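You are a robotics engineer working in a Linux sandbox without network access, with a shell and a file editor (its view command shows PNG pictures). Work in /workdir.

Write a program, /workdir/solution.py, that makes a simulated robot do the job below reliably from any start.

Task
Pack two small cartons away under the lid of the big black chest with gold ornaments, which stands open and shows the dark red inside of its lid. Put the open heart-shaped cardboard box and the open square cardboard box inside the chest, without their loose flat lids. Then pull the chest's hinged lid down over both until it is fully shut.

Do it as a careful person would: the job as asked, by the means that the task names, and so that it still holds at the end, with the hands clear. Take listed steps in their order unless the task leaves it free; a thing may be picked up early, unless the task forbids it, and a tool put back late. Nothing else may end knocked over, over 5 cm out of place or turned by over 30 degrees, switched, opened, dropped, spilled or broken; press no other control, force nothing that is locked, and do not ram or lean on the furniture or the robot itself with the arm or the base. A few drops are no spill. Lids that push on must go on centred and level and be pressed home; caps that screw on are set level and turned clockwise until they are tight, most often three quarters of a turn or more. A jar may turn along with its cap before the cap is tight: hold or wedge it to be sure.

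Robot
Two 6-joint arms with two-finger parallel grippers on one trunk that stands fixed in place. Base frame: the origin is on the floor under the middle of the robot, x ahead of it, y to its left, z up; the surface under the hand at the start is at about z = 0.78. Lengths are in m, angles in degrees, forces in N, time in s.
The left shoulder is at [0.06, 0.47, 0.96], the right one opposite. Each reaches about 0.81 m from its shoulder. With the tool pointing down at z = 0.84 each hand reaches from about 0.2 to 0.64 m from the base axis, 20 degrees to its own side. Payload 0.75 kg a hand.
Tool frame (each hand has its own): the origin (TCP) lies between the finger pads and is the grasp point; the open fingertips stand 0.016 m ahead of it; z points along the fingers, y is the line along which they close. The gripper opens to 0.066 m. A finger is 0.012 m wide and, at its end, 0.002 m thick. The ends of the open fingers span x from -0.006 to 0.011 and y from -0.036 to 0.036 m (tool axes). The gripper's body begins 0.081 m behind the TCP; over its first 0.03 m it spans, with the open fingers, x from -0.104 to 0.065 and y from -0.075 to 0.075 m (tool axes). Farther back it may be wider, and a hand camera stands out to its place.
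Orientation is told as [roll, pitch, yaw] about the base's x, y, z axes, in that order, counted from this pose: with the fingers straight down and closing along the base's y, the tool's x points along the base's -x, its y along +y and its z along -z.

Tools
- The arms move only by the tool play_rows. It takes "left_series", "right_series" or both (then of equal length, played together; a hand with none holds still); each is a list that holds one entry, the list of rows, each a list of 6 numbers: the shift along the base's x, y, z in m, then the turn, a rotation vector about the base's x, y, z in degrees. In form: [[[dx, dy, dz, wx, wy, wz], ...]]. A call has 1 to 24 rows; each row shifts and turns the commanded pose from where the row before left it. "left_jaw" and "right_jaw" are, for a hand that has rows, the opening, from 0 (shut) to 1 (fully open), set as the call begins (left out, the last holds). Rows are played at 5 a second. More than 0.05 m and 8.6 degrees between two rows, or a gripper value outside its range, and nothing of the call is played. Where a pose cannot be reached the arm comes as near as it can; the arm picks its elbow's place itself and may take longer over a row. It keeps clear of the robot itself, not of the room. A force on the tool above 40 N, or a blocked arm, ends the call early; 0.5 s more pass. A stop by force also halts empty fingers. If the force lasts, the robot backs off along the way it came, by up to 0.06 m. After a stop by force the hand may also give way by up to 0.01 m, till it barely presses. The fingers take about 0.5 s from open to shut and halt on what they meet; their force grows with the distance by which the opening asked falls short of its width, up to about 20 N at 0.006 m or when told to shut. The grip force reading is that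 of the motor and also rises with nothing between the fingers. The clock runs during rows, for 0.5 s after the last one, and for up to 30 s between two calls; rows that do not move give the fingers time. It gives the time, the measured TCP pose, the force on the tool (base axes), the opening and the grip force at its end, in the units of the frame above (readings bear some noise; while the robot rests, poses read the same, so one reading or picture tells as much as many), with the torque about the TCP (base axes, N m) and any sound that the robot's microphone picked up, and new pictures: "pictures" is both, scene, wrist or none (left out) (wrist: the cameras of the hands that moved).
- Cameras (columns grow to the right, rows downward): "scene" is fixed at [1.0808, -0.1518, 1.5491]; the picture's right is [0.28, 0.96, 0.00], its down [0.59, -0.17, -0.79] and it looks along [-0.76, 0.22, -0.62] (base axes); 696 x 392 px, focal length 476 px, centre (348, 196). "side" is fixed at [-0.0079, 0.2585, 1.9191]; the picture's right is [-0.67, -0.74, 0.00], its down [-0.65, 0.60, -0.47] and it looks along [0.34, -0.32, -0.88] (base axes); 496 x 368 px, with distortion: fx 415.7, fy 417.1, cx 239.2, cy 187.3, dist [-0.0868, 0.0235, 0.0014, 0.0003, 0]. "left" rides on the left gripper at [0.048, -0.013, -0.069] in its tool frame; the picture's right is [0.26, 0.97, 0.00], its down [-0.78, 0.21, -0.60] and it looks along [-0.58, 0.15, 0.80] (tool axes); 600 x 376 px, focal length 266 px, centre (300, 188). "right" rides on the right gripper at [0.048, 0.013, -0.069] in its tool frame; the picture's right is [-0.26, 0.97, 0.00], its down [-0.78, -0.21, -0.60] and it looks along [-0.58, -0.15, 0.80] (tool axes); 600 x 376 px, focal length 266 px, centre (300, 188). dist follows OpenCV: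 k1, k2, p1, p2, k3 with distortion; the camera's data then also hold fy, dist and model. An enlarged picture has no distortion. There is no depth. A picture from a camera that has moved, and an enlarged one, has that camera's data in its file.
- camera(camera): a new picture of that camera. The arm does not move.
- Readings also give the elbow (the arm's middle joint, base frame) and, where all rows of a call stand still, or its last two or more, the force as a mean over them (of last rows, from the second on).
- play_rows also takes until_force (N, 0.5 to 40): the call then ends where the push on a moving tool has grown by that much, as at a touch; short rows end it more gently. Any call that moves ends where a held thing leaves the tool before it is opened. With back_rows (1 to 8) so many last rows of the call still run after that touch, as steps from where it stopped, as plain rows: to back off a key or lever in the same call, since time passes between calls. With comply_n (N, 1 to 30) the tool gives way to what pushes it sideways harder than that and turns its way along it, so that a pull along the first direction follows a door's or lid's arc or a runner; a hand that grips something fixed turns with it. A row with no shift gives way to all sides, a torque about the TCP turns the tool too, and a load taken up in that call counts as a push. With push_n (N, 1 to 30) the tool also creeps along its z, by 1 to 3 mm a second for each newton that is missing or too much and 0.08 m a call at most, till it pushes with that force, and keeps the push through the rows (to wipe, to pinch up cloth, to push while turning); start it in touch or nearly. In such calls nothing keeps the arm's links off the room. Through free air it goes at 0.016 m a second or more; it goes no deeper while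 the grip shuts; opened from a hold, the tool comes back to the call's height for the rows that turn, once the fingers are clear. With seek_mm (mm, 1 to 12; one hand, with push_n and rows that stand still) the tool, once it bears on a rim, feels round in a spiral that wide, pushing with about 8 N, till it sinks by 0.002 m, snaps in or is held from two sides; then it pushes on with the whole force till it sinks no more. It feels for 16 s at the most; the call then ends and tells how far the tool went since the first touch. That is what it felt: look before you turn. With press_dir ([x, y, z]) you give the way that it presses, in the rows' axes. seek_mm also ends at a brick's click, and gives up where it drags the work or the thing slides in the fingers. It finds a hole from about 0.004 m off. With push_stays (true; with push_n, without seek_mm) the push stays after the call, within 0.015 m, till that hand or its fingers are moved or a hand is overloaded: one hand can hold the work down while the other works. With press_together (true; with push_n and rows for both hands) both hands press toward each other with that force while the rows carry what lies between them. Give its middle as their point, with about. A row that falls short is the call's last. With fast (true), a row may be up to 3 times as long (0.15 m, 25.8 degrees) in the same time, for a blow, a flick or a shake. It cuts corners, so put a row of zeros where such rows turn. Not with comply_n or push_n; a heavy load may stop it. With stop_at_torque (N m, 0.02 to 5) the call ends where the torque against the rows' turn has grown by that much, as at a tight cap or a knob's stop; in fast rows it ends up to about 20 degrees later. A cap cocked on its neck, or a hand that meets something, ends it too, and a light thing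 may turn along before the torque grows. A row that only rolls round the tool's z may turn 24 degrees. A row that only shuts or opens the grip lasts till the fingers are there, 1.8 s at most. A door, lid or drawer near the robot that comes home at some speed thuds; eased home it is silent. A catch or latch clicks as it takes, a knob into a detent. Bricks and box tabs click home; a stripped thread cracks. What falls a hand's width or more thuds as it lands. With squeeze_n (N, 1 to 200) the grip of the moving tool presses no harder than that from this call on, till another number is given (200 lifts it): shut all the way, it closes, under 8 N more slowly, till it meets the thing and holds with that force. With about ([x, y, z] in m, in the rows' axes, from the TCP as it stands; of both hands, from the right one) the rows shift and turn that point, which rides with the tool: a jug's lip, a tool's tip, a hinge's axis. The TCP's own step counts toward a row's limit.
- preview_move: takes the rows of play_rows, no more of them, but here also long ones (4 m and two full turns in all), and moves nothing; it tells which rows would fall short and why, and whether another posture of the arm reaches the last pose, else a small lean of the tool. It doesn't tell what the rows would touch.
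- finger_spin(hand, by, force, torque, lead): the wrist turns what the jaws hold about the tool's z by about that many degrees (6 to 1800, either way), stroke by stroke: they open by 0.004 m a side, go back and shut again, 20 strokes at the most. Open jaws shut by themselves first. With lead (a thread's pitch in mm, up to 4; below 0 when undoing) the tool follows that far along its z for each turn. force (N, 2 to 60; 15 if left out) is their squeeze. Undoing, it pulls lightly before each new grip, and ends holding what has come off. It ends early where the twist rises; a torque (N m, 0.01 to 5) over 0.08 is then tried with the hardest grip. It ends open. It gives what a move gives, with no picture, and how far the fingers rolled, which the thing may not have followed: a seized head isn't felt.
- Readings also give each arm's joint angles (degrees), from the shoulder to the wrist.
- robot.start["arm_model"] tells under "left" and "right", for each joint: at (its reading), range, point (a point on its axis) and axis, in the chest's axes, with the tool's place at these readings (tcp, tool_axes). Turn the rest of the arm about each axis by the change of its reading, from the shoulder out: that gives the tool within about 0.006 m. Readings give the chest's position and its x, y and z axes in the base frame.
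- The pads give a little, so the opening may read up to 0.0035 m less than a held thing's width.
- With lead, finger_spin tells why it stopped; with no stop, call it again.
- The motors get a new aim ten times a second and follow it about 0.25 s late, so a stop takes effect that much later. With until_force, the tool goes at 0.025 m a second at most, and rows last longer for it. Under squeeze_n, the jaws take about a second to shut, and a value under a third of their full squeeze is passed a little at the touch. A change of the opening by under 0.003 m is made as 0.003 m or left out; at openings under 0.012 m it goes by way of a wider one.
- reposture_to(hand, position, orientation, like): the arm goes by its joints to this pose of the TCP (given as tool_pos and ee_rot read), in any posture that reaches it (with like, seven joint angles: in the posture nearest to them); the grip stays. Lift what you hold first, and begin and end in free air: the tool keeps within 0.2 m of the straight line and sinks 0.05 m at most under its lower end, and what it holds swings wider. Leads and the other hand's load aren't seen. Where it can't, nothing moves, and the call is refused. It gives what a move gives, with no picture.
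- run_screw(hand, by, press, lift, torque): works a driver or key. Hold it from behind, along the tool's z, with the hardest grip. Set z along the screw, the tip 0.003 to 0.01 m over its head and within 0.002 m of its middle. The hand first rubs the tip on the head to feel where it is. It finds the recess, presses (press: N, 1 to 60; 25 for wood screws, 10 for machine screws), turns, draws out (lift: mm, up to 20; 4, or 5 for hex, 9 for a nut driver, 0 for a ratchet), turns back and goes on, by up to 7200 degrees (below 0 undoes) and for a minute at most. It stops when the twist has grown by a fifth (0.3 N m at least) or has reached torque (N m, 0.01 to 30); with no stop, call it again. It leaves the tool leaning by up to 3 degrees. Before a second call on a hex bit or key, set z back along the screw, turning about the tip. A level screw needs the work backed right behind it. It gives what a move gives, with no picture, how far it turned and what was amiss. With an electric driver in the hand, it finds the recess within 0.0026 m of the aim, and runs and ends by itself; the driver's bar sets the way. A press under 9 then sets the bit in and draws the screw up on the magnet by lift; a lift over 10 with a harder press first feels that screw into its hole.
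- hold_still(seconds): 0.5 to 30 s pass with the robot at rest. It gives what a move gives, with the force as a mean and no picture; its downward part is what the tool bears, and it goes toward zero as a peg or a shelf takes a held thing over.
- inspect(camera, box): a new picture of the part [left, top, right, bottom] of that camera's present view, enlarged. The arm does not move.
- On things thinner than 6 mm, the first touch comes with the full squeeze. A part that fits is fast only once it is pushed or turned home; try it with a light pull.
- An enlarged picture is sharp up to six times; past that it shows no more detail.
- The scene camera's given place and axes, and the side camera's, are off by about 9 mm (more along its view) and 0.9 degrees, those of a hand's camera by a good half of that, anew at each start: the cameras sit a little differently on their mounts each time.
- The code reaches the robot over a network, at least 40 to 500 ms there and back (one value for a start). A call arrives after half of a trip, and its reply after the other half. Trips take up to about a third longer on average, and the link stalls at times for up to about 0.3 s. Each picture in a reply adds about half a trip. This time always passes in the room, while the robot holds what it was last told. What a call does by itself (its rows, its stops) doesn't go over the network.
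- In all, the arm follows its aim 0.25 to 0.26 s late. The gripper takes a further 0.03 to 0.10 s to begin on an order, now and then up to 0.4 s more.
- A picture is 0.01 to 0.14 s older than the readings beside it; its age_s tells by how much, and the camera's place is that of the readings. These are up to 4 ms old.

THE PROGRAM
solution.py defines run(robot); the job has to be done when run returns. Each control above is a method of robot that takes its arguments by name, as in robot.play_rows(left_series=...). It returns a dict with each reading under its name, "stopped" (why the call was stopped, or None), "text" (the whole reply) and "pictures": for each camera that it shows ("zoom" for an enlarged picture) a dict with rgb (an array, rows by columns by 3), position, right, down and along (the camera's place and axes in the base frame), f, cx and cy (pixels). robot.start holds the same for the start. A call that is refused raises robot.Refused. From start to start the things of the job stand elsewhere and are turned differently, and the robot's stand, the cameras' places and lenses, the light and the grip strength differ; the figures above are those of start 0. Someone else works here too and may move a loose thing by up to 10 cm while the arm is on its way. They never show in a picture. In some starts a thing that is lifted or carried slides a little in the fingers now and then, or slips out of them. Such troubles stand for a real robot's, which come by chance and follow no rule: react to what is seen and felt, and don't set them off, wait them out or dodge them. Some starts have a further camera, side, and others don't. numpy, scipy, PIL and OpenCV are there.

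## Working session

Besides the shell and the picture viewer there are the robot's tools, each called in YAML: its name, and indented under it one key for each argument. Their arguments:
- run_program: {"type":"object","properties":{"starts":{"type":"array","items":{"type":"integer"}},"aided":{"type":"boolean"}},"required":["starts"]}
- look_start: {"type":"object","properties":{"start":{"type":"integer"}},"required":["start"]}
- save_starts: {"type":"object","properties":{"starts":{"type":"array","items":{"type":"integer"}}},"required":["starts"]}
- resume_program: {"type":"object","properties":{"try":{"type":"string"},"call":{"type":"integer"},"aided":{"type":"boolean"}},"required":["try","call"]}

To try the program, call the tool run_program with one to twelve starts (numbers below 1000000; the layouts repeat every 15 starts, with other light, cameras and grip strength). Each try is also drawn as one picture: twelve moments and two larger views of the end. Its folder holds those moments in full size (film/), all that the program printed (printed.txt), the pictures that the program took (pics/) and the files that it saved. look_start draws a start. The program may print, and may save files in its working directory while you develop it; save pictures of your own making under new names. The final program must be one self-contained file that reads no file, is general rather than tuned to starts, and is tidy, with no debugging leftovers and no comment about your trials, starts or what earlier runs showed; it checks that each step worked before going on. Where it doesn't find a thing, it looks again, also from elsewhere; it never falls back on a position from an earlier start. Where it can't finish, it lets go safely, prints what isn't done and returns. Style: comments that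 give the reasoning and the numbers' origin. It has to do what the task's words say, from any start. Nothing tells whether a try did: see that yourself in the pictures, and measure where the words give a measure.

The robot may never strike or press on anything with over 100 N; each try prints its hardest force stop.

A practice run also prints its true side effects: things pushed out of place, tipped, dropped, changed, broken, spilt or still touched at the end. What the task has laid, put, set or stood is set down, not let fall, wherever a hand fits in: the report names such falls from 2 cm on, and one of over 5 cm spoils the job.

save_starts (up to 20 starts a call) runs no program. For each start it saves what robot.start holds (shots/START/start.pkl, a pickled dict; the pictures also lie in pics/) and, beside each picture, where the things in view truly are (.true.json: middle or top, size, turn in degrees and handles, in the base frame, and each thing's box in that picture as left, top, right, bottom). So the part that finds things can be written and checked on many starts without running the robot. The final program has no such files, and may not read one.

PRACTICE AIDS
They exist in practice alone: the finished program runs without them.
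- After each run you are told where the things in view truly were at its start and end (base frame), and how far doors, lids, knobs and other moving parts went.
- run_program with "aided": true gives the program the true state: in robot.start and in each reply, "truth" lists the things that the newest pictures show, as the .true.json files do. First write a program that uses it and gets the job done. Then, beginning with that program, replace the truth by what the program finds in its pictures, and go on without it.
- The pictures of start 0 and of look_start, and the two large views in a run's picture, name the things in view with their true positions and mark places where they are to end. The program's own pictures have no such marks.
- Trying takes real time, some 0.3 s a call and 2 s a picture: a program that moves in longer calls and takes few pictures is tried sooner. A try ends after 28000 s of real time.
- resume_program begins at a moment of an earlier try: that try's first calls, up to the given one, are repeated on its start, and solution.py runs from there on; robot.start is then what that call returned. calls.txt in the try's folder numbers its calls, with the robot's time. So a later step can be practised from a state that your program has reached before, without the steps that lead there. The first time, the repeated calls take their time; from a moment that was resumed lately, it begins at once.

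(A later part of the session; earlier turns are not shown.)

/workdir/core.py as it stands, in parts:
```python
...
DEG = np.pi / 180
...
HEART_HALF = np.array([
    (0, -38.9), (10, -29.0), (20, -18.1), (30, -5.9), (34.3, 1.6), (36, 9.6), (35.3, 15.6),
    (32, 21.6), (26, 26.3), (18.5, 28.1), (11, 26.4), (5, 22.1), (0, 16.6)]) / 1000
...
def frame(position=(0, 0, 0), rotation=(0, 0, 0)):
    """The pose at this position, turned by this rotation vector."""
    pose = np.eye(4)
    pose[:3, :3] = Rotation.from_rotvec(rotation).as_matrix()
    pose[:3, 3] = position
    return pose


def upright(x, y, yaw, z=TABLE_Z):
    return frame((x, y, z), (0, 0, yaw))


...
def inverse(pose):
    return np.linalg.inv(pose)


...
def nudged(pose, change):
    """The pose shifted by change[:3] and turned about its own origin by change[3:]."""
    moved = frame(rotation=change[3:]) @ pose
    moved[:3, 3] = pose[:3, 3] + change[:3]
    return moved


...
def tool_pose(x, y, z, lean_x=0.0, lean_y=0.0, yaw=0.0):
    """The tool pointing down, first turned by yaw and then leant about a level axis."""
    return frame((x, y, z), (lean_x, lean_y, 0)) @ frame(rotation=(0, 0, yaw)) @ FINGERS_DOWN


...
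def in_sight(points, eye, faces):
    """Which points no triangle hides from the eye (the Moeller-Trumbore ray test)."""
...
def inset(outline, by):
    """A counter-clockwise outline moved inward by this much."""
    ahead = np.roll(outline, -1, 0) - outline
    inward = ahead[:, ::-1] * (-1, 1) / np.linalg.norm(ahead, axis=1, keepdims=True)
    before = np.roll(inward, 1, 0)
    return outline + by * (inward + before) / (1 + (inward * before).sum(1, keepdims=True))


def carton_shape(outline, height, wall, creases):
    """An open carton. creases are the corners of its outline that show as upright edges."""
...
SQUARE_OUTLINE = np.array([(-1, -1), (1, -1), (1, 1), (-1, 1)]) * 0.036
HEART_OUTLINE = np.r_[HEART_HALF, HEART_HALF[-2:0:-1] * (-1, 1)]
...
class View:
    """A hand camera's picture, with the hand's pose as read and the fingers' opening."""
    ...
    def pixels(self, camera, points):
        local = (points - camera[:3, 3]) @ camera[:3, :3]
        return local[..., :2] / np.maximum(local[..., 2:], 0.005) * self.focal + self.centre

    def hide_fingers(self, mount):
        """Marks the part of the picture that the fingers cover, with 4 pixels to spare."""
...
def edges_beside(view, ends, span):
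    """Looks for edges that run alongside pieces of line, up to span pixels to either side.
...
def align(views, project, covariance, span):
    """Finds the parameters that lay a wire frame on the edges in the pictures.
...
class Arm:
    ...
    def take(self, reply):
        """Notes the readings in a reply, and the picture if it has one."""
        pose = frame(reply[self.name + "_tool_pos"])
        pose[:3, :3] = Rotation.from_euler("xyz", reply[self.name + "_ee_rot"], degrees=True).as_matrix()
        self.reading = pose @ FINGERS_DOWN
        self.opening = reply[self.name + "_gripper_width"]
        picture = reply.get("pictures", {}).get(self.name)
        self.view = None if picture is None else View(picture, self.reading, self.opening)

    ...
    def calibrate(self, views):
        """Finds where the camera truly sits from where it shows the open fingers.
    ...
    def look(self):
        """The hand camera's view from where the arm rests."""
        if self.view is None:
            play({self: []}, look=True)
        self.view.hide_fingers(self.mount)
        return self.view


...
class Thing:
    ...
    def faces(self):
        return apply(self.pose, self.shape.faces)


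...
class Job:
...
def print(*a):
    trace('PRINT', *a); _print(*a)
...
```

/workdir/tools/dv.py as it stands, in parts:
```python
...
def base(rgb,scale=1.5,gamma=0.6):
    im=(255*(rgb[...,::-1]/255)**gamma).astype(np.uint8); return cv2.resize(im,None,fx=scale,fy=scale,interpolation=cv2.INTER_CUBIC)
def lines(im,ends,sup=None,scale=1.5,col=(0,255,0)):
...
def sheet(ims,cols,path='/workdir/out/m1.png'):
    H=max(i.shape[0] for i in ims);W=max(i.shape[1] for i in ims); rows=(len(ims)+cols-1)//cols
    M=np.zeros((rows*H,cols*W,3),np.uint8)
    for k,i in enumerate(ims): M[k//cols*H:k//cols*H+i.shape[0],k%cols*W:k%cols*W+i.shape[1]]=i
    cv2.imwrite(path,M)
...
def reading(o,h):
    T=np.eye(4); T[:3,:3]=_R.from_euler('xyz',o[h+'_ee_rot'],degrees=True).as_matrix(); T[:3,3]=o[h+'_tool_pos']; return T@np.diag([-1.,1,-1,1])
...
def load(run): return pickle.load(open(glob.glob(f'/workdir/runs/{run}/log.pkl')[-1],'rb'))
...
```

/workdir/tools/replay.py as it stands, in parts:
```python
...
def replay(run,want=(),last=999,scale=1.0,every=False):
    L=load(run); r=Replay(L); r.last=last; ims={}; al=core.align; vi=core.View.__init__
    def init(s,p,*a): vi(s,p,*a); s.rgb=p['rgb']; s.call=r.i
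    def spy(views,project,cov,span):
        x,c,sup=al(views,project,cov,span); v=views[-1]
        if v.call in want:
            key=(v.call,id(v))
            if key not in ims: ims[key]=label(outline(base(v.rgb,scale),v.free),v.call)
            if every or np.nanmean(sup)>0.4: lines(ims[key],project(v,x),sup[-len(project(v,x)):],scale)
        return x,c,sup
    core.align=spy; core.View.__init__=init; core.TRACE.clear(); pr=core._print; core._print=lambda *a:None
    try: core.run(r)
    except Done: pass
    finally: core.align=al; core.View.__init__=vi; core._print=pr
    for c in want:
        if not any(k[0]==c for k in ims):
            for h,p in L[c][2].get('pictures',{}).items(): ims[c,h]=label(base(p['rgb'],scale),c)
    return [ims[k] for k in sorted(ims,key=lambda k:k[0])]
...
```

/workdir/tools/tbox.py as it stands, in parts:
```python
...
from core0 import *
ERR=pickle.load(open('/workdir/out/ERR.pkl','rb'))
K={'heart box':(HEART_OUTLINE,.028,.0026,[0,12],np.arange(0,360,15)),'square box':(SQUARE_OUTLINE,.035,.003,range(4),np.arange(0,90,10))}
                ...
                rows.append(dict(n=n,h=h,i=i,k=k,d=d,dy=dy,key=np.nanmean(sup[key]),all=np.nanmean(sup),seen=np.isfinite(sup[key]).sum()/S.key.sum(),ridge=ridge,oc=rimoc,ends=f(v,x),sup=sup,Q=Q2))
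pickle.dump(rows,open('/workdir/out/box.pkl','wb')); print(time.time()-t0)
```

View /workdir/out/m1.png

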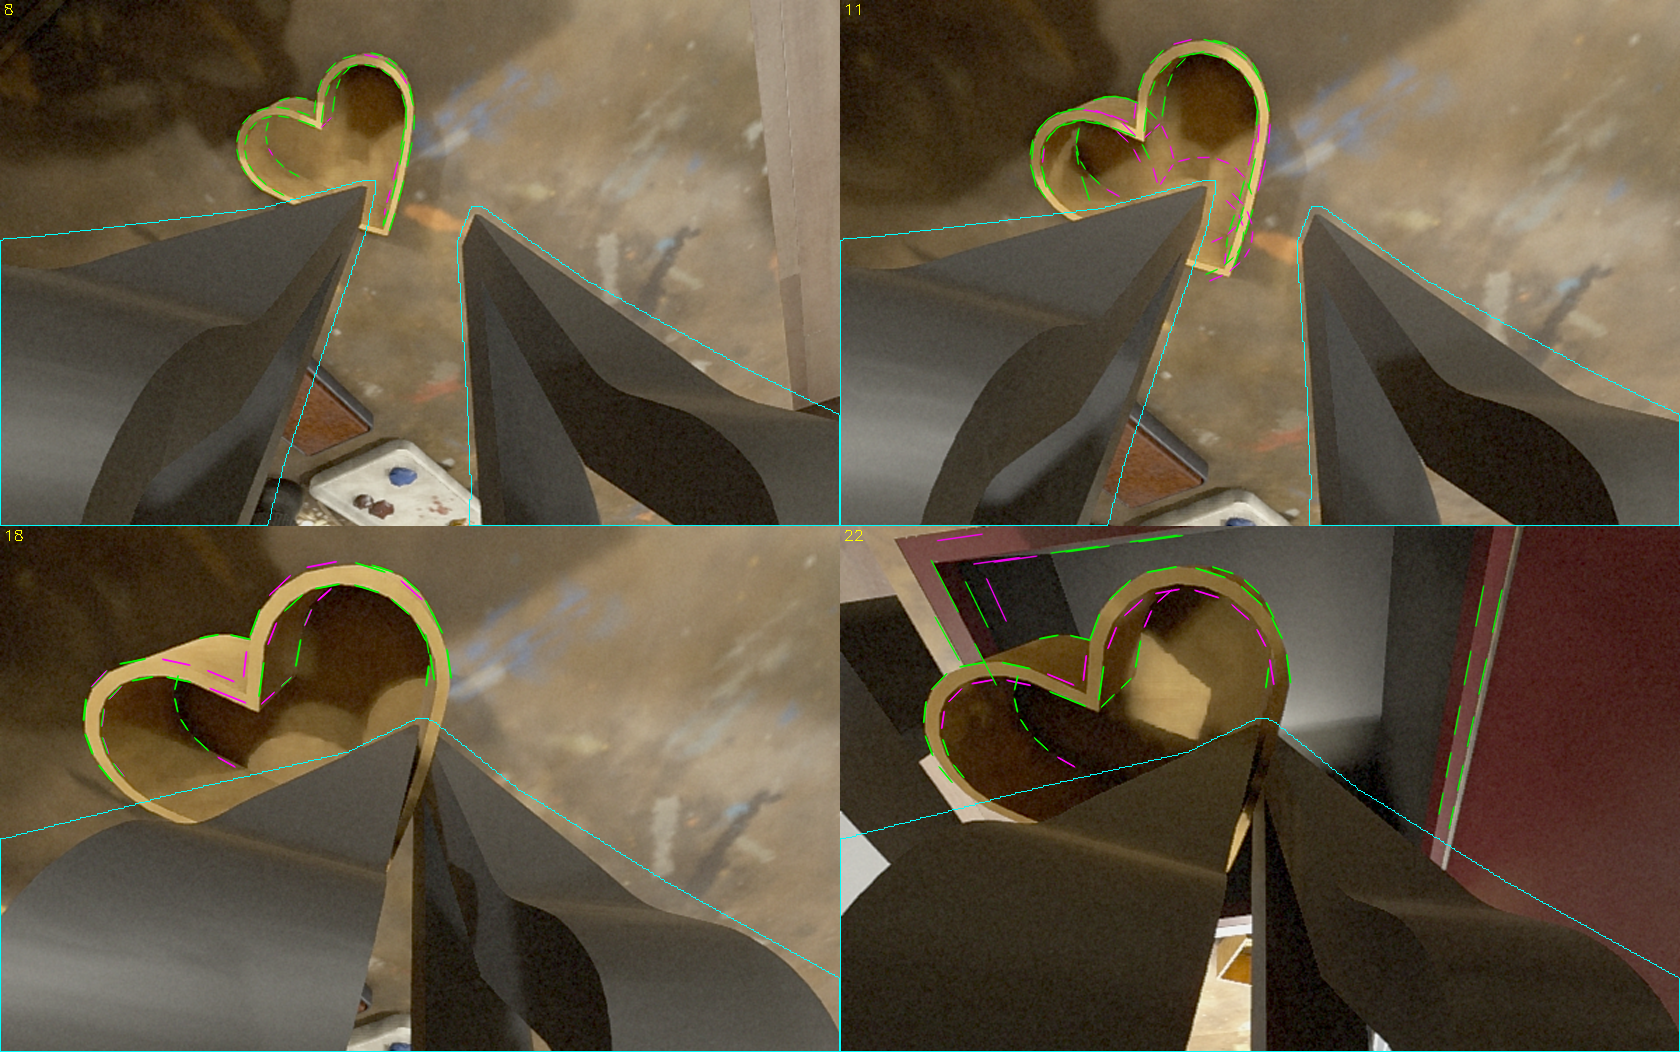

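```bash
cd /workdir; cat > tools/refit.py <<'E'
from dv import *
from core import *
import replay as rp, core
kind=sys.argv[1]
R=pickle.load(open('/workdir/out/box.pkl','rb')); ERR=pickle.load(open('/workdir/out/ERR.pkl','rb')); V=[]
h='left' if kind=='heart' else 'right'
for x in R:
    if x['h']==h and x['i']==5 and x['k']==0 and x['key']>.75:
        o=load(f"0*_start{x['n']}")[5][2]; v=View(o['pictures'][h],reading(o,h),o[h+'_gripper_width']); mount,err=ERR[x['n'],h]; v.hide_fingers(mount)
        v.cam=inverse(x['Q'])@nudged(v.reading,err)@mount; v.rgb=o['pictures'][h]['rgb']; V.append(v)
if kind=='heart':
    o=load('012_start33'); mount=None
    class Rr: start=o[0][2]
    a=Job(Rr).arms[0]; v0=a.view; a.take(o[1][2]); a.calibrate([v0,a.view])
    x,y=HEART_HALF[2]; dx,dy=HEART_HALF[3]-HEART_HALF[1]
    for i,up in((11,.04),(18,0),(22,0)):
        a.take(o[i][2]); v=a.look(); v.rgb=o[i][2]['pictures']['left']['rgb']; best=None
        for flip in(0,np.pi):
          for ln in(6,-6):
            g=upright(x,y,np.arctan2(dy,dx),.026+up)@tool_pose(0,.0015,0,yaw=flip)@frame(rotation=(0,ln*DEG,0)); cam=g@a.mount
            S=carton_shape(HEART_OUTLINE,.028,.003,[]); E=S.edges[S.key]
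            c,_,sup=align([v],lambda v,c:v.pixels(frame(c[:3],c[3:])@cam,E),np.diag([.003]*3+[.04]*3)**2,30)
            if best is None or np.nansum(sup)>best[0]: best=(np.nansum(sup),frame(c[:3],c[3:])@cam)
        v.cam=best[1]; V+=[v]
    t=np.linspace(0,1,1); H0=np.array([(0,-38.9),(10,-29),(20,-18.1),(28.5,-7.8),(33.5,0),(35.8,7),(35.8,14),(33.3,20),(29,24.5),(23.5,27.3),(17,28),(10.5,26.2),(4.8,22),(0,16.6)])/1000
    T=np.gradient(H0,axis=0); N=np.c_[T[:,1],-T[:,0]]; N/=np.linalg.norm(N,axis=1)[:,None]; N[0]=0,-1; N[-1]=0,1
    D0=np.r_[np.zeros(len(H0)),.003,.003,.028]; half=lambda D:H0+N*D[:-3,None]; out=lambda D:np.r_[half(D),half(D)[-2:0:-1]*(-1,1)]
else:
    D0=np.array([.036,.003,.003,.035]); out=lambda D:SQUARE_OUTLINE/.036*D[0]
def edges(D):
    o=out(D); i=inset(o,D[-3]); rings=[np.c_[l,np.full(len(l),z)] for l,z in((o,D[-1]),(i,D[-1]),(o,0),(i,D[-2]))]
    k=np.linspace(0,1,2 if kind=='heart' else 6)
    return np.concatenate([np.stack([r+(np.roll(r,-1,0)-r)*a,r+(np.roll(r,-1,0)-r)*b],1) for r in rings for a,b in zip(k,k[1:])])
D=D0.copy()
for it in range(5):
    A=np.zeros((len(D),)*2); B=np.zeros(len(D)); sups=[]
    for v in V:
        E=edges(D); S=carton_shape(out(D),D[-1],D[-3],[]); vis=in_sight(E.mean(1),v.cam[:3,3],np.r_[S.faces[:-2*len(out(D))]])
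        c,_,sup=align([v],lambda v,c:v.pixels(frame(c[:3],c[3:])@v.cam,E[vis]),np.diag([.004]*3+[.03]*3)**2,12); v.cam=frame(c[:3],c[3:])@v.cam; sups.append(np.nanmean(sup))
        P=v.pixels(v.cam,E[vis]); n,off,w,seen=edges_beside(v,P,6); scale=max(1,np.linalg.norm(P[0,1]-P[0,0])/25)
        w=w*np.exp(-.5*(off/(2.0*scale))**2); i=w.argmax(1); r=off[np.arange(len(i)),i]; w=w.max(1)*seen/(1+(r/scale)**2); v.P,v.sup=P,sup
        J=np.stack([((v.pixels(v.cam,edges(D+e*1e-6)[vis])-P).mean(1)*n).sum(1)/1e-6 for e in np.eye(len(D))]+[((v.pixels(frame(e[:3]*1e-6,e[3:]*1e-6)@v.cam,E[vis])-P).mean(1)*n).sum(1)/1e-6 for e in np.eye(6)],1)
        H=J.T@(J*w[:,None])*4; g=J.T@(w*r)*4; m=len(D); K=H[:m,m:]@np.linalg.inv(H[m:,m:]+np.eye(6)*100); A+=H[:m,:m]-K@H[m:,:m]; B+=g[:m]-K@g[m:]
    sg=np.full(len(D),.001); sg[-1]=.0001
    if kind=='heart': sg[5]=.0001
    else: sg[0]=.00005
    D=D+np.linalg.solve(A+np.diag(1/sg**2),B-(D-D0)/sg**2); print(np.round(D[-3:]*1000,2),np.round(np.mean(sups),2),np.round(sups[-3:],2))
o=out(D)*1000; print(np.round(o[:len(o)//2+1],1).tolist(),o.max(0)-o.min(0),cv2.minEnclosingCircle(o.astype(np.float32)))
sheet([lines(base(v.rgb,2),v.P,v.sup,2)[:500,50:850] for v in V[-2:]],2)
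E
rm -f out/m1.png; python tools/refit.py square; python tools/refit.py heart
```

```text
[ 2.7   2.55 34.95] 0.8 [0.84 0.75 0.81]
[ 2.64  2.57 34.94] 0.82 [0.85 0.75 0.83]
[ 2.63  2.59 34.94] 0.82 [0.85 0.75 0.83]
[ 2.62  2.6  34.94] 0.82 [0.85 0.75 0.83]
[ 2.62  2.6  34.94] 0.82 [0.85 0.75 0.83]
[[-36.0, -36.0], [36.0, -36.0], [36.0, 36.0]] [72.03009354 72.03009354] ((0.0, 0.0), 50.93306350708008)
[ 2.67  2.59 27.96] 0.76 [0.71 0.56 0.49]
[ 2.55  2.46 27.97] 0.85 [0.86 0.77 0.72]
[ 2.53  2.44 27.97] 0.86 [0.89 0.84 0.8 ]
[ 2.52  2.42 27.97] 0.86 [0.89 0.84 0.82]
[ 2.51  2.41 27.97] 0.86 [0.89 0.85 0.82]
[[0.0, -39.3], [9.5, -28.6], [19.9, -18.0], [27.4, -7.0], [33.2, 0.2], [35.8, 7.0], [35.9, 14.0], [33.3, 20.0], [29.1, 24.6], [23.5, 27.4], [17.0, 28.1], [10.4, 26.5], [4.8, 21.9], [0.0, 15.6]] [71.74068432 67.44302455] ((0.0, -0.33210259675979614), 39.00791931152344)
```

View /workdir/out/m1.png

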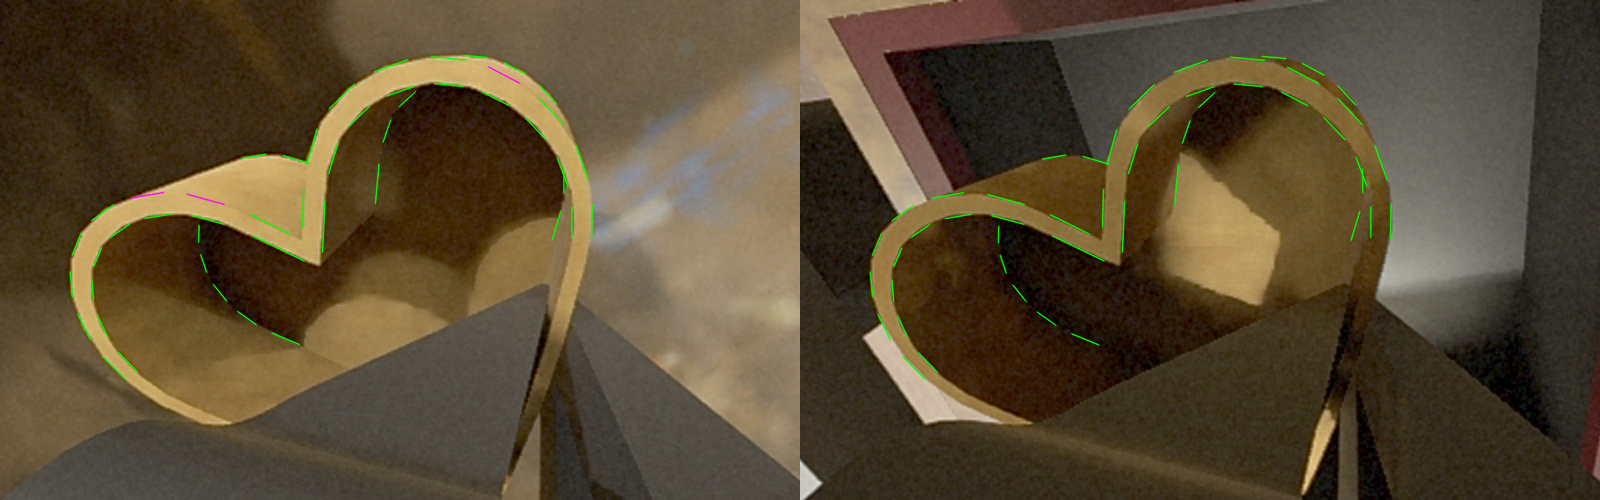

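```bash
cd /workdir && ls && wc -l parts/*.py && cat parts/10_models.py parts/20_shapes.py
```

```text
__pycache__
build.py
core.py
core0.py
devlib.py
out
parts
pics
runs
shots
solution.py
start0
tools
vis.py
  176 parts/10_models.py
  103 parts/20_shapes.py
  126 parts/30_vision.py
   47 parts/35_find.py
  182 parts/40_arm.py
   62 parts/40_arm0.py
  115 parts/50_belief.py
  395 parts/60_job.py
   61 parts/70_lid.py
   33 parts/90_dev.py
 1300 total
import itertools
from collections import namedtuple

import cv2
import numpy as np
from scipy.spatial.transform import Rotation

DEG = np.pi / 180

# ---------------------------------------------------------------------------
# Sizes, in metres. They were measured by fitting wire frames to pictures and
# are good to about a millimetre. Only shapes are known here, no places.
# ---------------------------------------------------------------------------

TABLE_Z = 0.78                    # from the robot's description

# The chest's frame lies in the middle of its footprint, x toward the hinge.
CHEST_TOP = 0.100
CHEST_FLOOR = 0.006
OPENING = (0.090, 0.095)          # half sizes in x and y
RED_LIP = (0.0974, 0.1022)        # outer edge of the red lip round the opening
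GOLD_RIM = (0.106, 0.111)         # outer edge of the gold rim round the lip
OUTER_WALL = (0.0983, 0.1033)
RIM_UNDERSIDE = 0.092
LINING_BOTTOM = 0.088             # the red lining reaches down to here

# The lid's frame lies on the hinge: -x runs to its free edge, z out of its top.
HINGE = (0.098, 0.0, 0.100)
LID_LENGTH = 0.195
LID_HALF_WIDTH = 0.101
LID_PLATE = (0.0008, 0.005)       # lower and upper face of the lid's plate
LID_HEIGHT = 0.046                # with the raised middle and its ornament
LID_OPEN = 100 * DEG

# Right half of the heart's outline from its tip to its notch, about the middle
# of the smallest circle that holds it.
HEART_HALF = np.array([
    (0, -38.9), (10, -29.0), (20, -18.1), (30, -5.9), (34.3, 1.6), (36, 9.6), (35.3, 15.6),
    (32, 21.6), (26, 26.3), (18.5, 28.1), (11, 26.4), (5, 22.1), (0, 16.6)]) / 1000

# The hand, in the tool frame.
FULL_OPENING = 0.066
TIP_Z = 0.0146                    # how far the fingertips stand ahead of the TCP
# Cross sections of a finger: z, least and greatest x, and how far its pad and
# its back lie outside the pad's tip.
FINGER = np.array([
    (TIP_Z, -0.0023, 0.0080, 0.0, 0.0),
    (-0.015, -0.0121, 0.0140, 0.0025, 0.0129),
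    (-0.035, -0.0190, 0.0190, 0.004, 0.026),
    (-0.052, -0.0270, 0.0270, 0.004, 0.030),
    (-0.073, -0.0270, 0.0270, 0.004, 0.030)])
# Blocks that enclose the rest of it, as opposite corners: the fingers' rail,
# the camera, the housing opposite the camera, and the wrist.
HAND_BLOCKS = [
    ((-0.022, -0.076, -0.105), (0.022, 0.076, -0.079)),
    ((0.041, -0.024, -0.096), (0.065, 0.024, -0.073)),
    ((-0.115, -0.022, -0.137), (-0.050, 0.022, -0.095)),
    ((-0.042, -0.042, -0.200), (0.042, 0.042, -0.085))]
WRIST_TO_TCP = 0.200              # from the arm model, like the two links below
UPPER_ARM, FOREARM = 0.3058, 0.300
# Stretched out the links span 0.606 m. Up to 0.595 m the elbow stays bent by
# 22 degrees, so that the hand can still follow a straight line.
REACH = 0.595


# ---------------------------------------------------------------------------
# Geometry. A pose is a 4 x 4 matrix.
# ---------------------------------------------------------------------------

def frame(position=(0, 0, 0), rotation=(0, 0, 0)):
    """The pose at this position, turned by this rotation vector."""
    pose = np.eye(4)
    pose[:3, :3] = Rotation.from_rotvec(rotation).as_matrix()
    pose[:3, 3] = position
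    return pose


def upright(x, y, yaw, z=TABLE_Z):
    return frame((x, y, z), (0, 0, yaw))


def raised(pose, height):
    return frame((0, 0, height)) @ pose


def apply(pose, points):
    return np.asarray(points) @ pose[:3, :3].T + pose[:3, 3]


def inverse(pose):
    return np.linalg.inv(pose)


def rotation_of(pose):
    return Rotation.from_matrix(pose[:3, :3]).as_rotvec()


def yaw_of(pose):
    return np.arctan2(pose[1, 0], pose[0, 0])


def wrapped(angle):
    return (angle + np.pi) % (2 * np.pi) - np.pi


def nudged(pose, change):
    """The pose shifted by change[:3] and turned about its own origin by change[3:]."""
    moved = frame(rotation=change[3:]) @ pose
    moved[:3, 3] = pose[:3, 3] + change[:3]
    return moved


def difference(target, pose):
    """The change that nudges pose onto target."""
    return np.r_[target[:3, 3] - pose[:3, 3], rotation_of(target @ inverse(pose))]


FINGERS_DOWN = np.diag([-1.0, 1.0, -1.0, 1.0])


def tool_pose(x, y, z, lean_x=0.0, lean_y=0.0, yaw=0.0):
    """The tool pointing down, first turned by yaw and then leant about a level axis."""
    return frame((x, y, z), (lean_x, lean_y, 0)) @ frame(rotation=(0, 0, yaw)) @ FINGERS_DOWN


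def lid_frame(chest, angle):
    return chest @ frame(HINGE, (0, angle, 0))


def rectangle(half, z):
    return np.array([(-half[0], -half[1], z), (-half[0], half[1], z),
                     (half[0], half[1], z), (half[0], -half[1], z)])


def block_surface(low, high, step=0.011):
    """Points that cover the faces of a block."""
    axes = [np.linspace(a, b, int(np.ceil((b - a) / step)) + 1) for a, b in zip(low, high)]
    points = np.array(list(itertools.product(*axes)))
    return points[np.isclose(points, low).any(1) | np.isclose(points, high).any(1)]


def finger_points(opening, depths):
    """The corners of one finger's cross sections at these values of z."""
    z, x0, x1, pad, back = (np.interp(-np.asarray(depths), -FINGER[:, 0], c) for c in FINGER.T)
    return np.concatenate([np.c_[x, opening / 2 + y, z] for x in (x0, x1) for y in (pad, back)])


HAND_BODY = np.concatenate([block_surface(low, high, 0.016) for low, high in HAND_BLOCKS])


def hand_points(opening):
    finger = finger_points(opening, np.linspace(TIP_Z, FINGER[-1, 0], 12))
    return np.concatenate([finger, finger * (1, -1, 1), HAND_BODY])


def chest_blocks(chest, lid_angle):
    """The chest as blocks (pose, one corner, the opposite corner): four walls and the lid."""
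    (ox, oy), (gx, gy) = OPENING, GOLD_RIM
    walls = [((-gx, -gy), (-ox, gy)), ((ox, -gy), (gx, gy)),
             ((-gx, -gy), (gx, -oy)), ((-gx, oy), (gx, gy))]
    blocks = [(chest, (*low, 0), (*high, CHEST_TOP)) for low, high in walls]
    return blocks + [(lid_frame(chest, lid_angle), (-LID_LENGTH, -LID_HALF_WIDTH, 0),
                      (0, LID_HALF_WIDTH, LID_HEIGHT))]


def clearance(points, blocks):
    """The least distance from the points to the blocks, below zero where they overlap."""
    least = np.inf
    for pose, low, high in blocks:
        local = (points - pose[:3, 3]) @ pose[:3, :3]
        beyond = np.maximum(local - high, low - local)
        outside = np.sqrt((np.maximum(beyond, 0) ** 2).sum(-1))
        least = min(least, (outside + np.minimum(beyond.max(-1), 0)).min())
    return least


# ---------------------------------------------------------------------------
# Wire frames: the edges that a thing shows and the faces that hide edges.
# ---------------------------------------------------------------------------

def pieces(corners, length, closed=False):
    """A polyline cut into pieces of about this length, as an array (piece, end, xyz)."""
    corners = np.asarray(corners, float)
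    ends = np.roll(corners, -1, 0) if closed else corners[1:]
    cut = []
    for a, b in zip(corners, ends):
        line = np.linspace(a, b, max(1, round(np.linalg.norm(b - a) / length)) + 1)
        cut += zip(line[:-1], line[1:])
    return np.array(cut)


def band(ring_a, ring_b):
    """The triangles that join two closed rings of equally many corners."""
    next_a, next_b = np.roll(ring_a, -1, 0), np.roll(ring_b, -1, 0)
    return np.r_[np.stack([ring_a, next_a, ring_b], 1), np.stack([next_a, next_b, ring_b], 1)]


def fan(ring):
    """The triangles that fill a ring."""
    return np.stack([ring, np.roll(ring, -1, 0), np.broadcast_to(ring.mean(0), ring.shape)], 1)


def in_sight(points, eye, faces):
    """Which points no triangle hides from the eye (the Moeller-Trumbore ray test)."""
    if len(faces) == 0:
        return np.ones(len(points), bool)
    rays = points - eye
    side_a, side_b, offset = faces[:, 1] - faces[:, 0], faces[:, 2] - faces[:, 0], eye - faces[:, 0]
    normal = np.cross(side_a, side_b)
    slope = -rays @ normal.T + 1e-18
    u = rays @ np.cross(side_b, offset).T / slope
    v = rays @ np.cross(offset, side_a).T / slope
    way = (offset * normal).sum(1) / slope
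    # A face that lies within half a millimetre of a point is the point's own.
    before = way < 1 - 0.0005 / np.linalg.norm(rays, axis=1, keepdims=True)
    return ~((u >= 0) & (v >= 0) & (u + v <= 1) & (way > 0) & before).any(1)


class Shape:
    """Edges and faces of a thing. Its key edges show in any light, the others only help."""

    def __init__(self, key_edges, other_edges, faces):
        key_edges = np.concatenate(key_edges)
        self.edges = np.concatenate([key_edges, *other_edges])
        self.key = np.arange(len(self.edges)) < len(key_edges)
        self.faces = np.concatenate(faces)


def lid_shape():
    def ring(inset, z):
        half = (LID_LENGTH / 2 - inset, LID_HALF_WIDTH - inset)
        return rectangle(half, z) - (LID_LENGTH / 2, 0, 0)

    under, over = (ring(0, z) for z in LID_PLATE)
    # The side along the hinge is left out: it does not move with the lid.
    edges = [pieces(np.roll(r, 1, 0), 0.025) for r in (under, over)]
    return Shape(edges, [], [fan(under), fan(over), band(under, over)])


def chest_shape(lid_angle=None):
    """The chest's body, with its lid if the lid's angle is known."""
    opening, lip, rim = (rectangle(half, CHEST_TOP) for half in (OPENING, RED_LIP, GOLD_RIM))
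    underside, foot = rectangle(GOLD_RIM, RIM_UNDERSIDE), rectangle(OUTER_WALL, 0)
    key = [pieces(opening, 0.025, True)] + [pieces(np.roll(r, 1, 0), 0.025) for r in (lip, rim)]
    others = [pieces(r, 0.025, True) for r in (underside, foot, rectangle(OPENING, LINING_BOTTOM))]
    faces = [band(opening, rim), band(rim, underside), band(rectangle(OUTER_WALL, CHEST_TOP), foot),
             band(opening, rectangle(OPENING, 0))]
    if lid_angle is not None:
        lid, hinge = lid_shape(), lid_frame(np.eye(4), lid_angle)
        others.append(apply(hinge, lid.edges))
        faces.append(apply(hinge, lid.faces))
    return Shape(key, others, faces)


def inset(outline, by):
    """A counter-clockwise outline moved inward by this much."""
    ahead = np.roll(outline, -1, 0) - outline
    inward = ahead[:, ::-1] * (-1, 1) / np.linalg.norm(ahead, axis=1, keepdims=True)
    before = np.roll(inward, 1, 0)
    return outline + by * (inward + before) / (1 + (inward * before).sum(1, keepdims=True))


def carton_shape(outline, height, wall, creases):
    """An open carton. creases are the corners of its outline that show as upright edges."""
    def ring(line, z):
        return np.c_[line, np.full(len(line), z)]

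    inner = inset(outline, wall)
    top, top_in, foot, floor = ring(outline, height), ring(inner, height), ring(outline, 0), ring(inner, wall)
    others = [pieces(r, 0.012, True) for r in (foot, floor)]
    others += [pieces([a[k], b[k]], 0.012) for k in creases for a, b in ((top, foot), (top_in, floor))]
    faces = [band(top, top_in), band(top, foot), band(top_in, floor), fan(floor), fan(foot)]
    return Shape([pieces(r, 0.012, True) for r in (top, top_in)], others, faces)


SQUARE_OUTLINE = np.array([(-1, -1), (1, -1), (1, 1), (-1, 1)]) * 0.036
HEART_OUTLINE = np.r_[HEART_HALF, HEART_HALF[-2:0:-1] * (-1, 1)]
```

```bash
cd /workdir && cat parts/30_vision.py parts/35_find.py parts/40_arm.py
```

```text
# ---------------------------------------------------------------------------
# Pictures
# ---------------------------------------------------------------------------

class View:
    """A hand camera's picture, with the hand's pose as read and the fingers' opening."""

    def __init__(self, picture, reading, opening):
        self.reading, self.opening = reading, opening
        self.focal = picture["f"]
        self.centre = np.array([picture["cx"], picture["cy"]]) - 0.5
        # In logarithms an edge is as strong in shadow as in light. The 12 grey
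        # levels that are added keep the grain of the darkest parts down.
        self.image = cv2.GaussianBlur(np.log(picture["rgb"].astype(np.float32) + 12), (0, 0), 0.7)
        self.free = np.ones(self.image.shape[:2], np.float32)

    def pixels(self, camera, points):
        local = (points - camera[:3, 3]) @ camera[:3, :3]
        return local[..., :2] / np.maximum(local[..., 2:], 0.005) * self.focal + self.centre

    def hide_fingers(self, mount):
        """Marks the part of the picture that the fingers cover, with 4 pixels to spare."""
        covered = np.zeros(self.free.shape, np.uint8)
        for side, depths in itertools.product((1, -1), zip(FINGER[:-1, 0], FINGER[1:, 0])):
            corners = self.pixels(mount, finger_points(self.opening, depths) * (1, side, 1))
            cv2.fillConvexPoly(covered, cv2.convexHull(corners.round().astype(np.int32)), 1)
        self.free = 1 - cv2.dilate(covered, np.ones((9, 9))).astype(np.float32)


def sample(image, pixels):
    """The image at these pixels, zero outside it."""
    flat = pixels.reshape(len(pixels), -1, 2).astype(np.float32)
    values = cv2.remap(image, flat, None, cv2.INTER_LINEAR, borderMode=cv2.BORDER_CONSTANT)
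    return values.reshape(pixels.shape[:-1] + image.shape[2:])


def edges_beside(view, ends, span):
    """Looks for edges that run alongside pieces of line, up to span pixels to either side.

    Gives each piece's normal, the offsets and weights (0 to 1) of the edges
    found along it, and whether the piece itself lies in the free picture.
    Colour is averaged along a piece first, so grain and specks count little.
    """
    run = ends[:, 1] - ends[:, 0]
    normal = run[:, ::-1] * (-1, 1) / (np.linalg.norm(run, axis=1, keepdims=True) + 1e-9)
    steps = np.arange(-span - 2, span + 3)
    along = np.linspace(0.1, 0.9, 8)
    pixels = (ends[:, None, None, 0] + along[:, None] * run[:, None, None]
              + steps[:, None, None] * normal[:, None, None])
    profile = sample(view.image, pixels).mean(2)
    free = sample(view.free, pixels).min(2) > 0.99
    slope = np.linalg.norm(profile[:, 2:] - profile[:, :-2], axis=2) / 2 * (free[:, 2:] & free[:, :-2])
    left, middle, right = slope[:, :-2], slope[:, 1:-1], slope[:, 2:]
    peak = (middle > left) & (middle >= right) & (left > 0) & (right > 0)
    offset = steps[2:-2] + peak * 0.5 * (right - left) / np.maximum(2 * middle - left - right, 1e-6)
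    # A slope of 0.08 a pixel, some three times the table's pattern, counts half.
    weight = peak * middle ** 2 / (middle ** 2 + 0.08 ** 2)
    return normal, offset, weight, free[:, span:span + 5].all(1)


def align(views, project, covariance, span):
    """Finds the parameters that lay a wire frame on the edges in the pictures.

    project(view, parameters) gives the pieces' ends in pixels. The parameters
    are expected round zero with this covariance, and the edges within span
    pixels. Returns the parameters, their new covariance and, for each piece,
    how well an edge bears it out (0 to 1; not a number if out of the picture).
    """
    basis = np.linalg.cholesky(covariance).T
    size, random = len(basis), np.random.default_rng(0)

    def measure(guess, span):
        """How the pieces move with the parameters, and the edges beside them."""
        parts = []
        for view in views:
            ends = project(view, guess @ basis)
            normal, offset, weight, seen = edges_beside(view, ends, span)
            moves = [project(view, guess @ basis + 1e-3 * b) - ends for b in basis]
            jacobian = np.stack([(m.mean(1) * normal).sum(1) / 1e-3 for m in moves], 1)
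            parts.append((jacobian, offset, weight, seen))
        return [np.concatenate(p) for p in zip(*parts)]

    def improve(guess, span, tries):
        """Many edges run side by side, so least squares start from many random tries."""
        jacobian, offset, weight, seen = measure(guess, span)
        jacobian[~weight.any(1)] = 0
        shifts, rows = np.arange(-span - 3, span + 3.1, 0.5), np.arange(len(offset))

        def matcher(width):
            match = weight[:, None] * np.exp(-0.5 * ((shifts[:, None] - offset[:, None]) / width) ** 2)
            support, target = match.max(2), np.take_along_axis(offset, match.argmax(2), 1)

            def matches(steps):
                columns = np.clip(((steps @ jacobian.T - shifts[0]) * 2 + 0.5).astype(int), 0, len(shifts) - 1)
                return support[rows, columns], target[rows, columns]
            return matches

        # The tries are drawn so that most of them stay inside the span.
        tight = np.eye(size) + jacobian.T @ jacobian / (1 + weight.any(1).sum()) / (span / 3) ** 2
        steps = random.multivariate_normal(np.zeros(size), np.linalg.inv(tight), tries)
        steps[0] = 0
        for width, keep in ((2.5, 300), (1.5, 100), (1.0, 30), (1.0, 1)):
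            matches = matcher(width)
            score = matches(steps)[0].sum(1) - 0.5 * ((guess + steps) ** 2).sum(1)
            steps = steps[np.argsort(-score)[:keep]]
            for _ in range(3):
                support, target = matches(steps)
                weighted = jacobian.T * support[:, None] / 0.7 ** 2     # an edge is good to 0.7 pixels
                certainty = weighted @ jacobian + np.eye(size)
                steps = np.linalg.solve(certainty, weighted @ target[..., None] - guess[:, None])[..., 0]
        return guess + steps[0], certainty[0], np.where(seen, matches(steps)[0][0], np.nan)

    guess = np.zeros(size)
    for span, tries in ((span, 12000), (min(span, 12), 4000), (4, 1)):
        guess, certainty, support = improve(guess, span, tries)
    return guess @ basis, basis.T @ np.linalg.solve(certainty, basis), support


def finger_edges(opening):
    """The outlines of the fingers' last 30 mm as the hand's own camera sees them."""
    tip, root = (finger_points(opening - 0.0008, [z]) for z in FINGER[:2, 0])
    # Corner 0 is the pad's far edge, 2 its near edge and 3 the back's near edge.
    outline = pieces([root[0], tip[0], tip[2], root[3]], 0.005)
    return np.r_[outline, outline * (1, -1, 1)]


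def edge_maps(view, slack):
    """For each of 8 directions, how clear an edge runs that way within slack pixels."""
    x, y = np.meshgrid(np.arange(-6, 7), np.arange(-6, 7))
    maps = []
    for angle in np.arange(8) * np.pi / 8:
        along, across = x * np.cos(angle) + y * np.sin(angle), y * np.cos(angle) - x * np.sin(angle)
        kernel = across * np.exp(-0.5 * (across / 0.8) ** 2 - 0.5 * (along / 2.5) ** 2)
        slope = np.linalg.norm(cv2.filter2D(view.image, -1, kernel / (kernel * across).sum()), axis=2)
        maps.append(cv2.dilate(slope ** 2 / (slope ** 2 + 0.08 ** 2), np.ones((2 * slack + 1,) * 2)))
    # Clutter answers in all directions, a true edge not across itself.
    return np.array(maps) - 0.5 * np.roll(maps, 4, 0)


def grid(middle, half_size, step):
    """Places (x, y) that cover a rectangle."""
    axes = [m + np.arange(-h, h + step / 2, step) for m, h in zip(middle, half_size)]
    return np.array(list(itertools.product(*axes)))


def sweep(view, camera, edges, places, yaws, z, slack, count):
    """Tries level edges at all these places and yaws; gives the best few poses, 2 cm apart."""
    maps = np.pad(edge_maps(view, slack) * view.free, ((0, 0), (1, 1), (1, 1)))
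    last = np.array(maps.shape[:0:-1]) - 1
    shifts = (np.c_[places, np.zeros(len(places))] @ camera[:3, :3]).astype(np.float32)
    scores = []
    for yaw in yaws:
        local = apply(inverse(camera) @ upright(0, 0, yaw, z), edges).astype(np.float32)
        middle, run = local.mean(1) + shifts[:, None], local[:, 1] - local[:, 0]
        ray = middle[..., :2] / np.maximum(middle[..., 2:], 0.005)
        run = run[:, :2] - ray * run[:, 2:]
        direction = np.round(np.arctan2(run[..., 1], run[..., 0]) * 8 / np.pi).astype(int) % 8
        pixel = np.clip(ray * view.focal + view.centre + 1.5, 0, last).astype(int)
        scores.append(maps[direction, pixel[..., 1], pixel[..., 0]].mean(1))
    scores, poses = np.array(scores), []
    while len(poses) < count and scores.max() > 0:
        which, where = np.unravel_index(scores.argmax(), scores.shape)
        poses.append(upright(*places[where], yaws[which], z))
        scores[:, np.linalg.norm(places - places[where], axis=1) < 0.02] = 0
    return poses


def ochre(view, camera, points):
    """How much yellower than blue the picture is at these points, as a logarithm."""
    colour = sample(view.image, view.pixels(camera, points))
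    return colour[..., :2].mean(-1) - colour[..., 2]


# ---------------------------------------------------------------------------
# The arms
# ---------------------------------------------------------------------------

class Mishap(Exception):
    """A step has not worked out."""


class Arm:
    """One arm. Poses given to it are true ones: it allows for the error of its readings."""

    def __init__(self, robot, name, side, error):
        self.robot, self.name, self.side = robot, name, side
        self.error = error          # kept up to date by Belief
        start = robot.start
        self.shoulder = np.array(start["chest position"]) + start["arm_model"][name]["point"][1]
        self.take(start)
        self.command = self.reading
        self.jaw = None
        self.load = None            # a carton in the fingers
        picture = start["pictures"][name]
        camera = frame(picture["position"])
        axes = np.array([picture[axis] for axis in ("right", "down", "along")]).T
        camera[:3, :3] = Rotation.from_matrix(axes).as_matrix()
        self.stated_mount = self.mount = inverse(self.reading) @ camera

    def take(self, reply):
        """Notes the readings in a reply, and the picture if it has one."""
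        pose = frame(reply[self.name + "_tool_pos"])
        pose[:3, :3] = Rotation.from_euler("xyz", reply[self.name + "_ee_rot"], degrees=True).as_matrix()
        self.reading = pose @ FINGERS_DOWN
        self.opening = reply[self.name + "_gripper_width"]
        picture = reply.get("pictures", {}).get(self.name)
        self.view = None if picture is None else View(picture, self.reading, self.opening)

    @property
    def pose(self):
        return nudged(self.reading, self.error)

    @property
    def camera(self):
        return self.pose @ self.mount

    def calibrate(self, views):
        """Finds where the camera truly sits from where it shows the open fingers.

        It is off by some 4 mm and 0.3 degrees in each axis, up to 40 pixels at the fingertips.
        """
        def project(view, change):
            return view.pixels(nudged(self.stated_mount, change), finger_edges(view.opening))

        change, _, support = align(views, project, np.diag([0.005] * 3 + [0.3 * DEG] * 3) ** 2, 60)
        if np.nanmean(support) > 0.55:
            self.mount = nudged(self.stated_mount, change)
        return np.nanmean(support) > 0.55

    # What the joints allow

    def wrist_offset(self, pose):
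        return pose[:3, 3] - WRIST_TO_TCP * pose[:3, 2] - self.shoulder

    def heading(self, point):
        return np.arctan2(point[1] - self.shoulder[1], point[0] - self.shoulder[0])

    def wrist_angles(self, pose):
        """How far the wrist is bent and the hand is rolled, with the elbow up."""
        out, along = self.wrist_offset(pose), pose[:3, 2]
        span = np.linalg.norm(out)
        cosine = (span ** 2 + FOREARM ** 2 - UPPER_ARM ** 2) / (2 * span * FOREARM)
        droop = np.arccos(np.clip(cosine, -1, 1)) - np.arcsin(out[2] / span)
        forearm = np.r_[out[:2] / np.linalg.norm(out[:2]) * np.cos(droop), -np.sin(droop)]
        axis = np.cross(forearm, along)
        return np.arccos(forearm @ along), np.arctan2(np.cross(axis, pose[:3, 1]) @ along, axis @ pose[:3, 1])

    def reaches(self, pose):
        """The wrist bends to 126 degrees and rolls to 175, and spins about when it is straight."""
        if not 0.22 < np.linalg.norm(self.wrist_offset(pose)) <= REACH:
            return False
        bend, roll = self.wrist_angles(pose)
        return 12 * DEG < bend < 122 * DEG and abs(roll) < 155 * DEG

    def eased(self, pose):
        """The pose, leant outward as far as it takes to bring the wrist within reach."""
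        out = self.wrist_offset(pose)
        axis = np.array([out[1], -out[0], 0]) / np.linalg.norm(out[:2])
        for _ in range(30):
            if np.linalg.norm(self.wrist_offset(pose)) <= REACH:
                break
            pose = nudged(pose, np.r_[0, 0, 0, axis * DEG])
        return pose

    def route(self, start, end, step=0.03):
        """Poses from start to end, a row apart. The hand rolls the way that its joint allows."""
        def numbers(pose):
            axis = np.cross((0, 0, -1), pose[:3, 2])
            lean = axis * np.arccos(np.clip(-pose[2, 2], -1, 1)) / max(np.linalg.norm(axis), 1e-9)
            yaw = yaw_of(frame(rotation=-lean) @ pose @ FINGERS_DOWN)
            heading = self.heading(self.shoulder + self.wrist_offset(pose))
            return np.r_[pose[:3, 3], lean[:2], heading + wrapped(yaw - heading)]

        first = numbers(start)
        way = numbers(end) - first
        turn = np.linalg.norm(way[3:5]) + abs(way[5])
        rows = int(max(np.linalg.norm(way[:3]) / step, turn / (step * 200 * DEG))) + 1
        return [tool_pose(*(first + way * (k + 1) / rows)) for k in range(rows)]

    # Moving

    def rows_through(self, commands, step):
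        """The rows that take the commanded pose through these ones."""
        rows = []
        for command in commands:
            for pose in self.route(self.command, command, step):
                change = difference(pose, self.command)
                rows.append([float(value) for value in np.r_[change[:3], change[3:] / DEG]])
                self.command = pose
        return rows

    def rows_to(self, poses):
        return self.rows_through([nudged(pose, -self.error) for pose in poses], 0.032)

    def move(self, poses, jaw=None, look=False):
        """Goes through these poses. Joint friction leaves the hand up to 2 cm off."""
        play({self: self.rows_to(poses)}, jaw, look)

    def shift_to(self, pose, step=0.008):
        """Asks for the way from where the hand truly is, which carries the friction's share along."""
        command = nudged(self.command, difference(pose, self.pose))
        # Friction and weight account for 3 cm at most; more means that the hand is held up.
        if np.linalg.norm(command[:3, 3] - nudged(pose, -self.error)[:3, 3]) > 0.04:
            raise Mishap(f"the {self.name} hand does not follow")
        play({self: self.rows_through([command], step)})

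    def glide(self, pose, tolerance=0.002, stage=0.025):
        """Goes straight and exactly to a pose, in stages that each make up for the last one's miss.

        The last stage is a short one, so that an overshoot is small where it matters.
        """
        start = self.pose
        way = difference(pose, start)
        length = np.linalg.norm(way[:3])
        for left in np.arange(0.008, length - 0.008, stage)[::-1]:
            self.shift_to(self.eased(nudged(start, way * (1 - left / length))))
        for _ in range(4):
            self.shift_to(pose)
            if np.linalg.norm(self.pose[:3, 3] - pose[:3, 3]) < tolerance:
                break

    def set_jaw(self, jaw):
        """The fingers take up to a second with their delay, which the still rows give them."""
        play({self: [STILL] * 4}, jaw)

    def look(self):
        """The hand camera's view from where the arm rests."""
        if self.view is None:
            play({self: []}, look=True)
        self.view.hide_fingers(self.mount)
        return self.view


STILL = [0.0] * 6


def play(rows, jaw=None, look=False):
    """Plays rows for one arm or both, 24 to a call; a stop raises a Mishap."""
    # The arms follow 0.25 s late and a picture is up to 0.14 s old: a still row lets them catch up.
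    count = max(len(r) for r in rows.values()) + 1
    for first in range(0, count, 24):
        call = {"pictures": "wrist"} if look and first + 24 >= count else {}
        for arm, series in rows.items():
            call[arm.name + "_series"] = [(series + [STILL] * count)[first:min(first + 24, count)]]
            if jaw is not None:
                call[arm.name + "_jaw"] = arm.jaw = jaw
        reply = arm.robot.play_rows(**call)
        for arm in rows:
            arm.take(reply)
            if reply["stopped"]:
                arm.command = arm.reading
        if reply["stopped"]:
            raise Mishap(f"a move was stopped ({reply['stopped']})")
```

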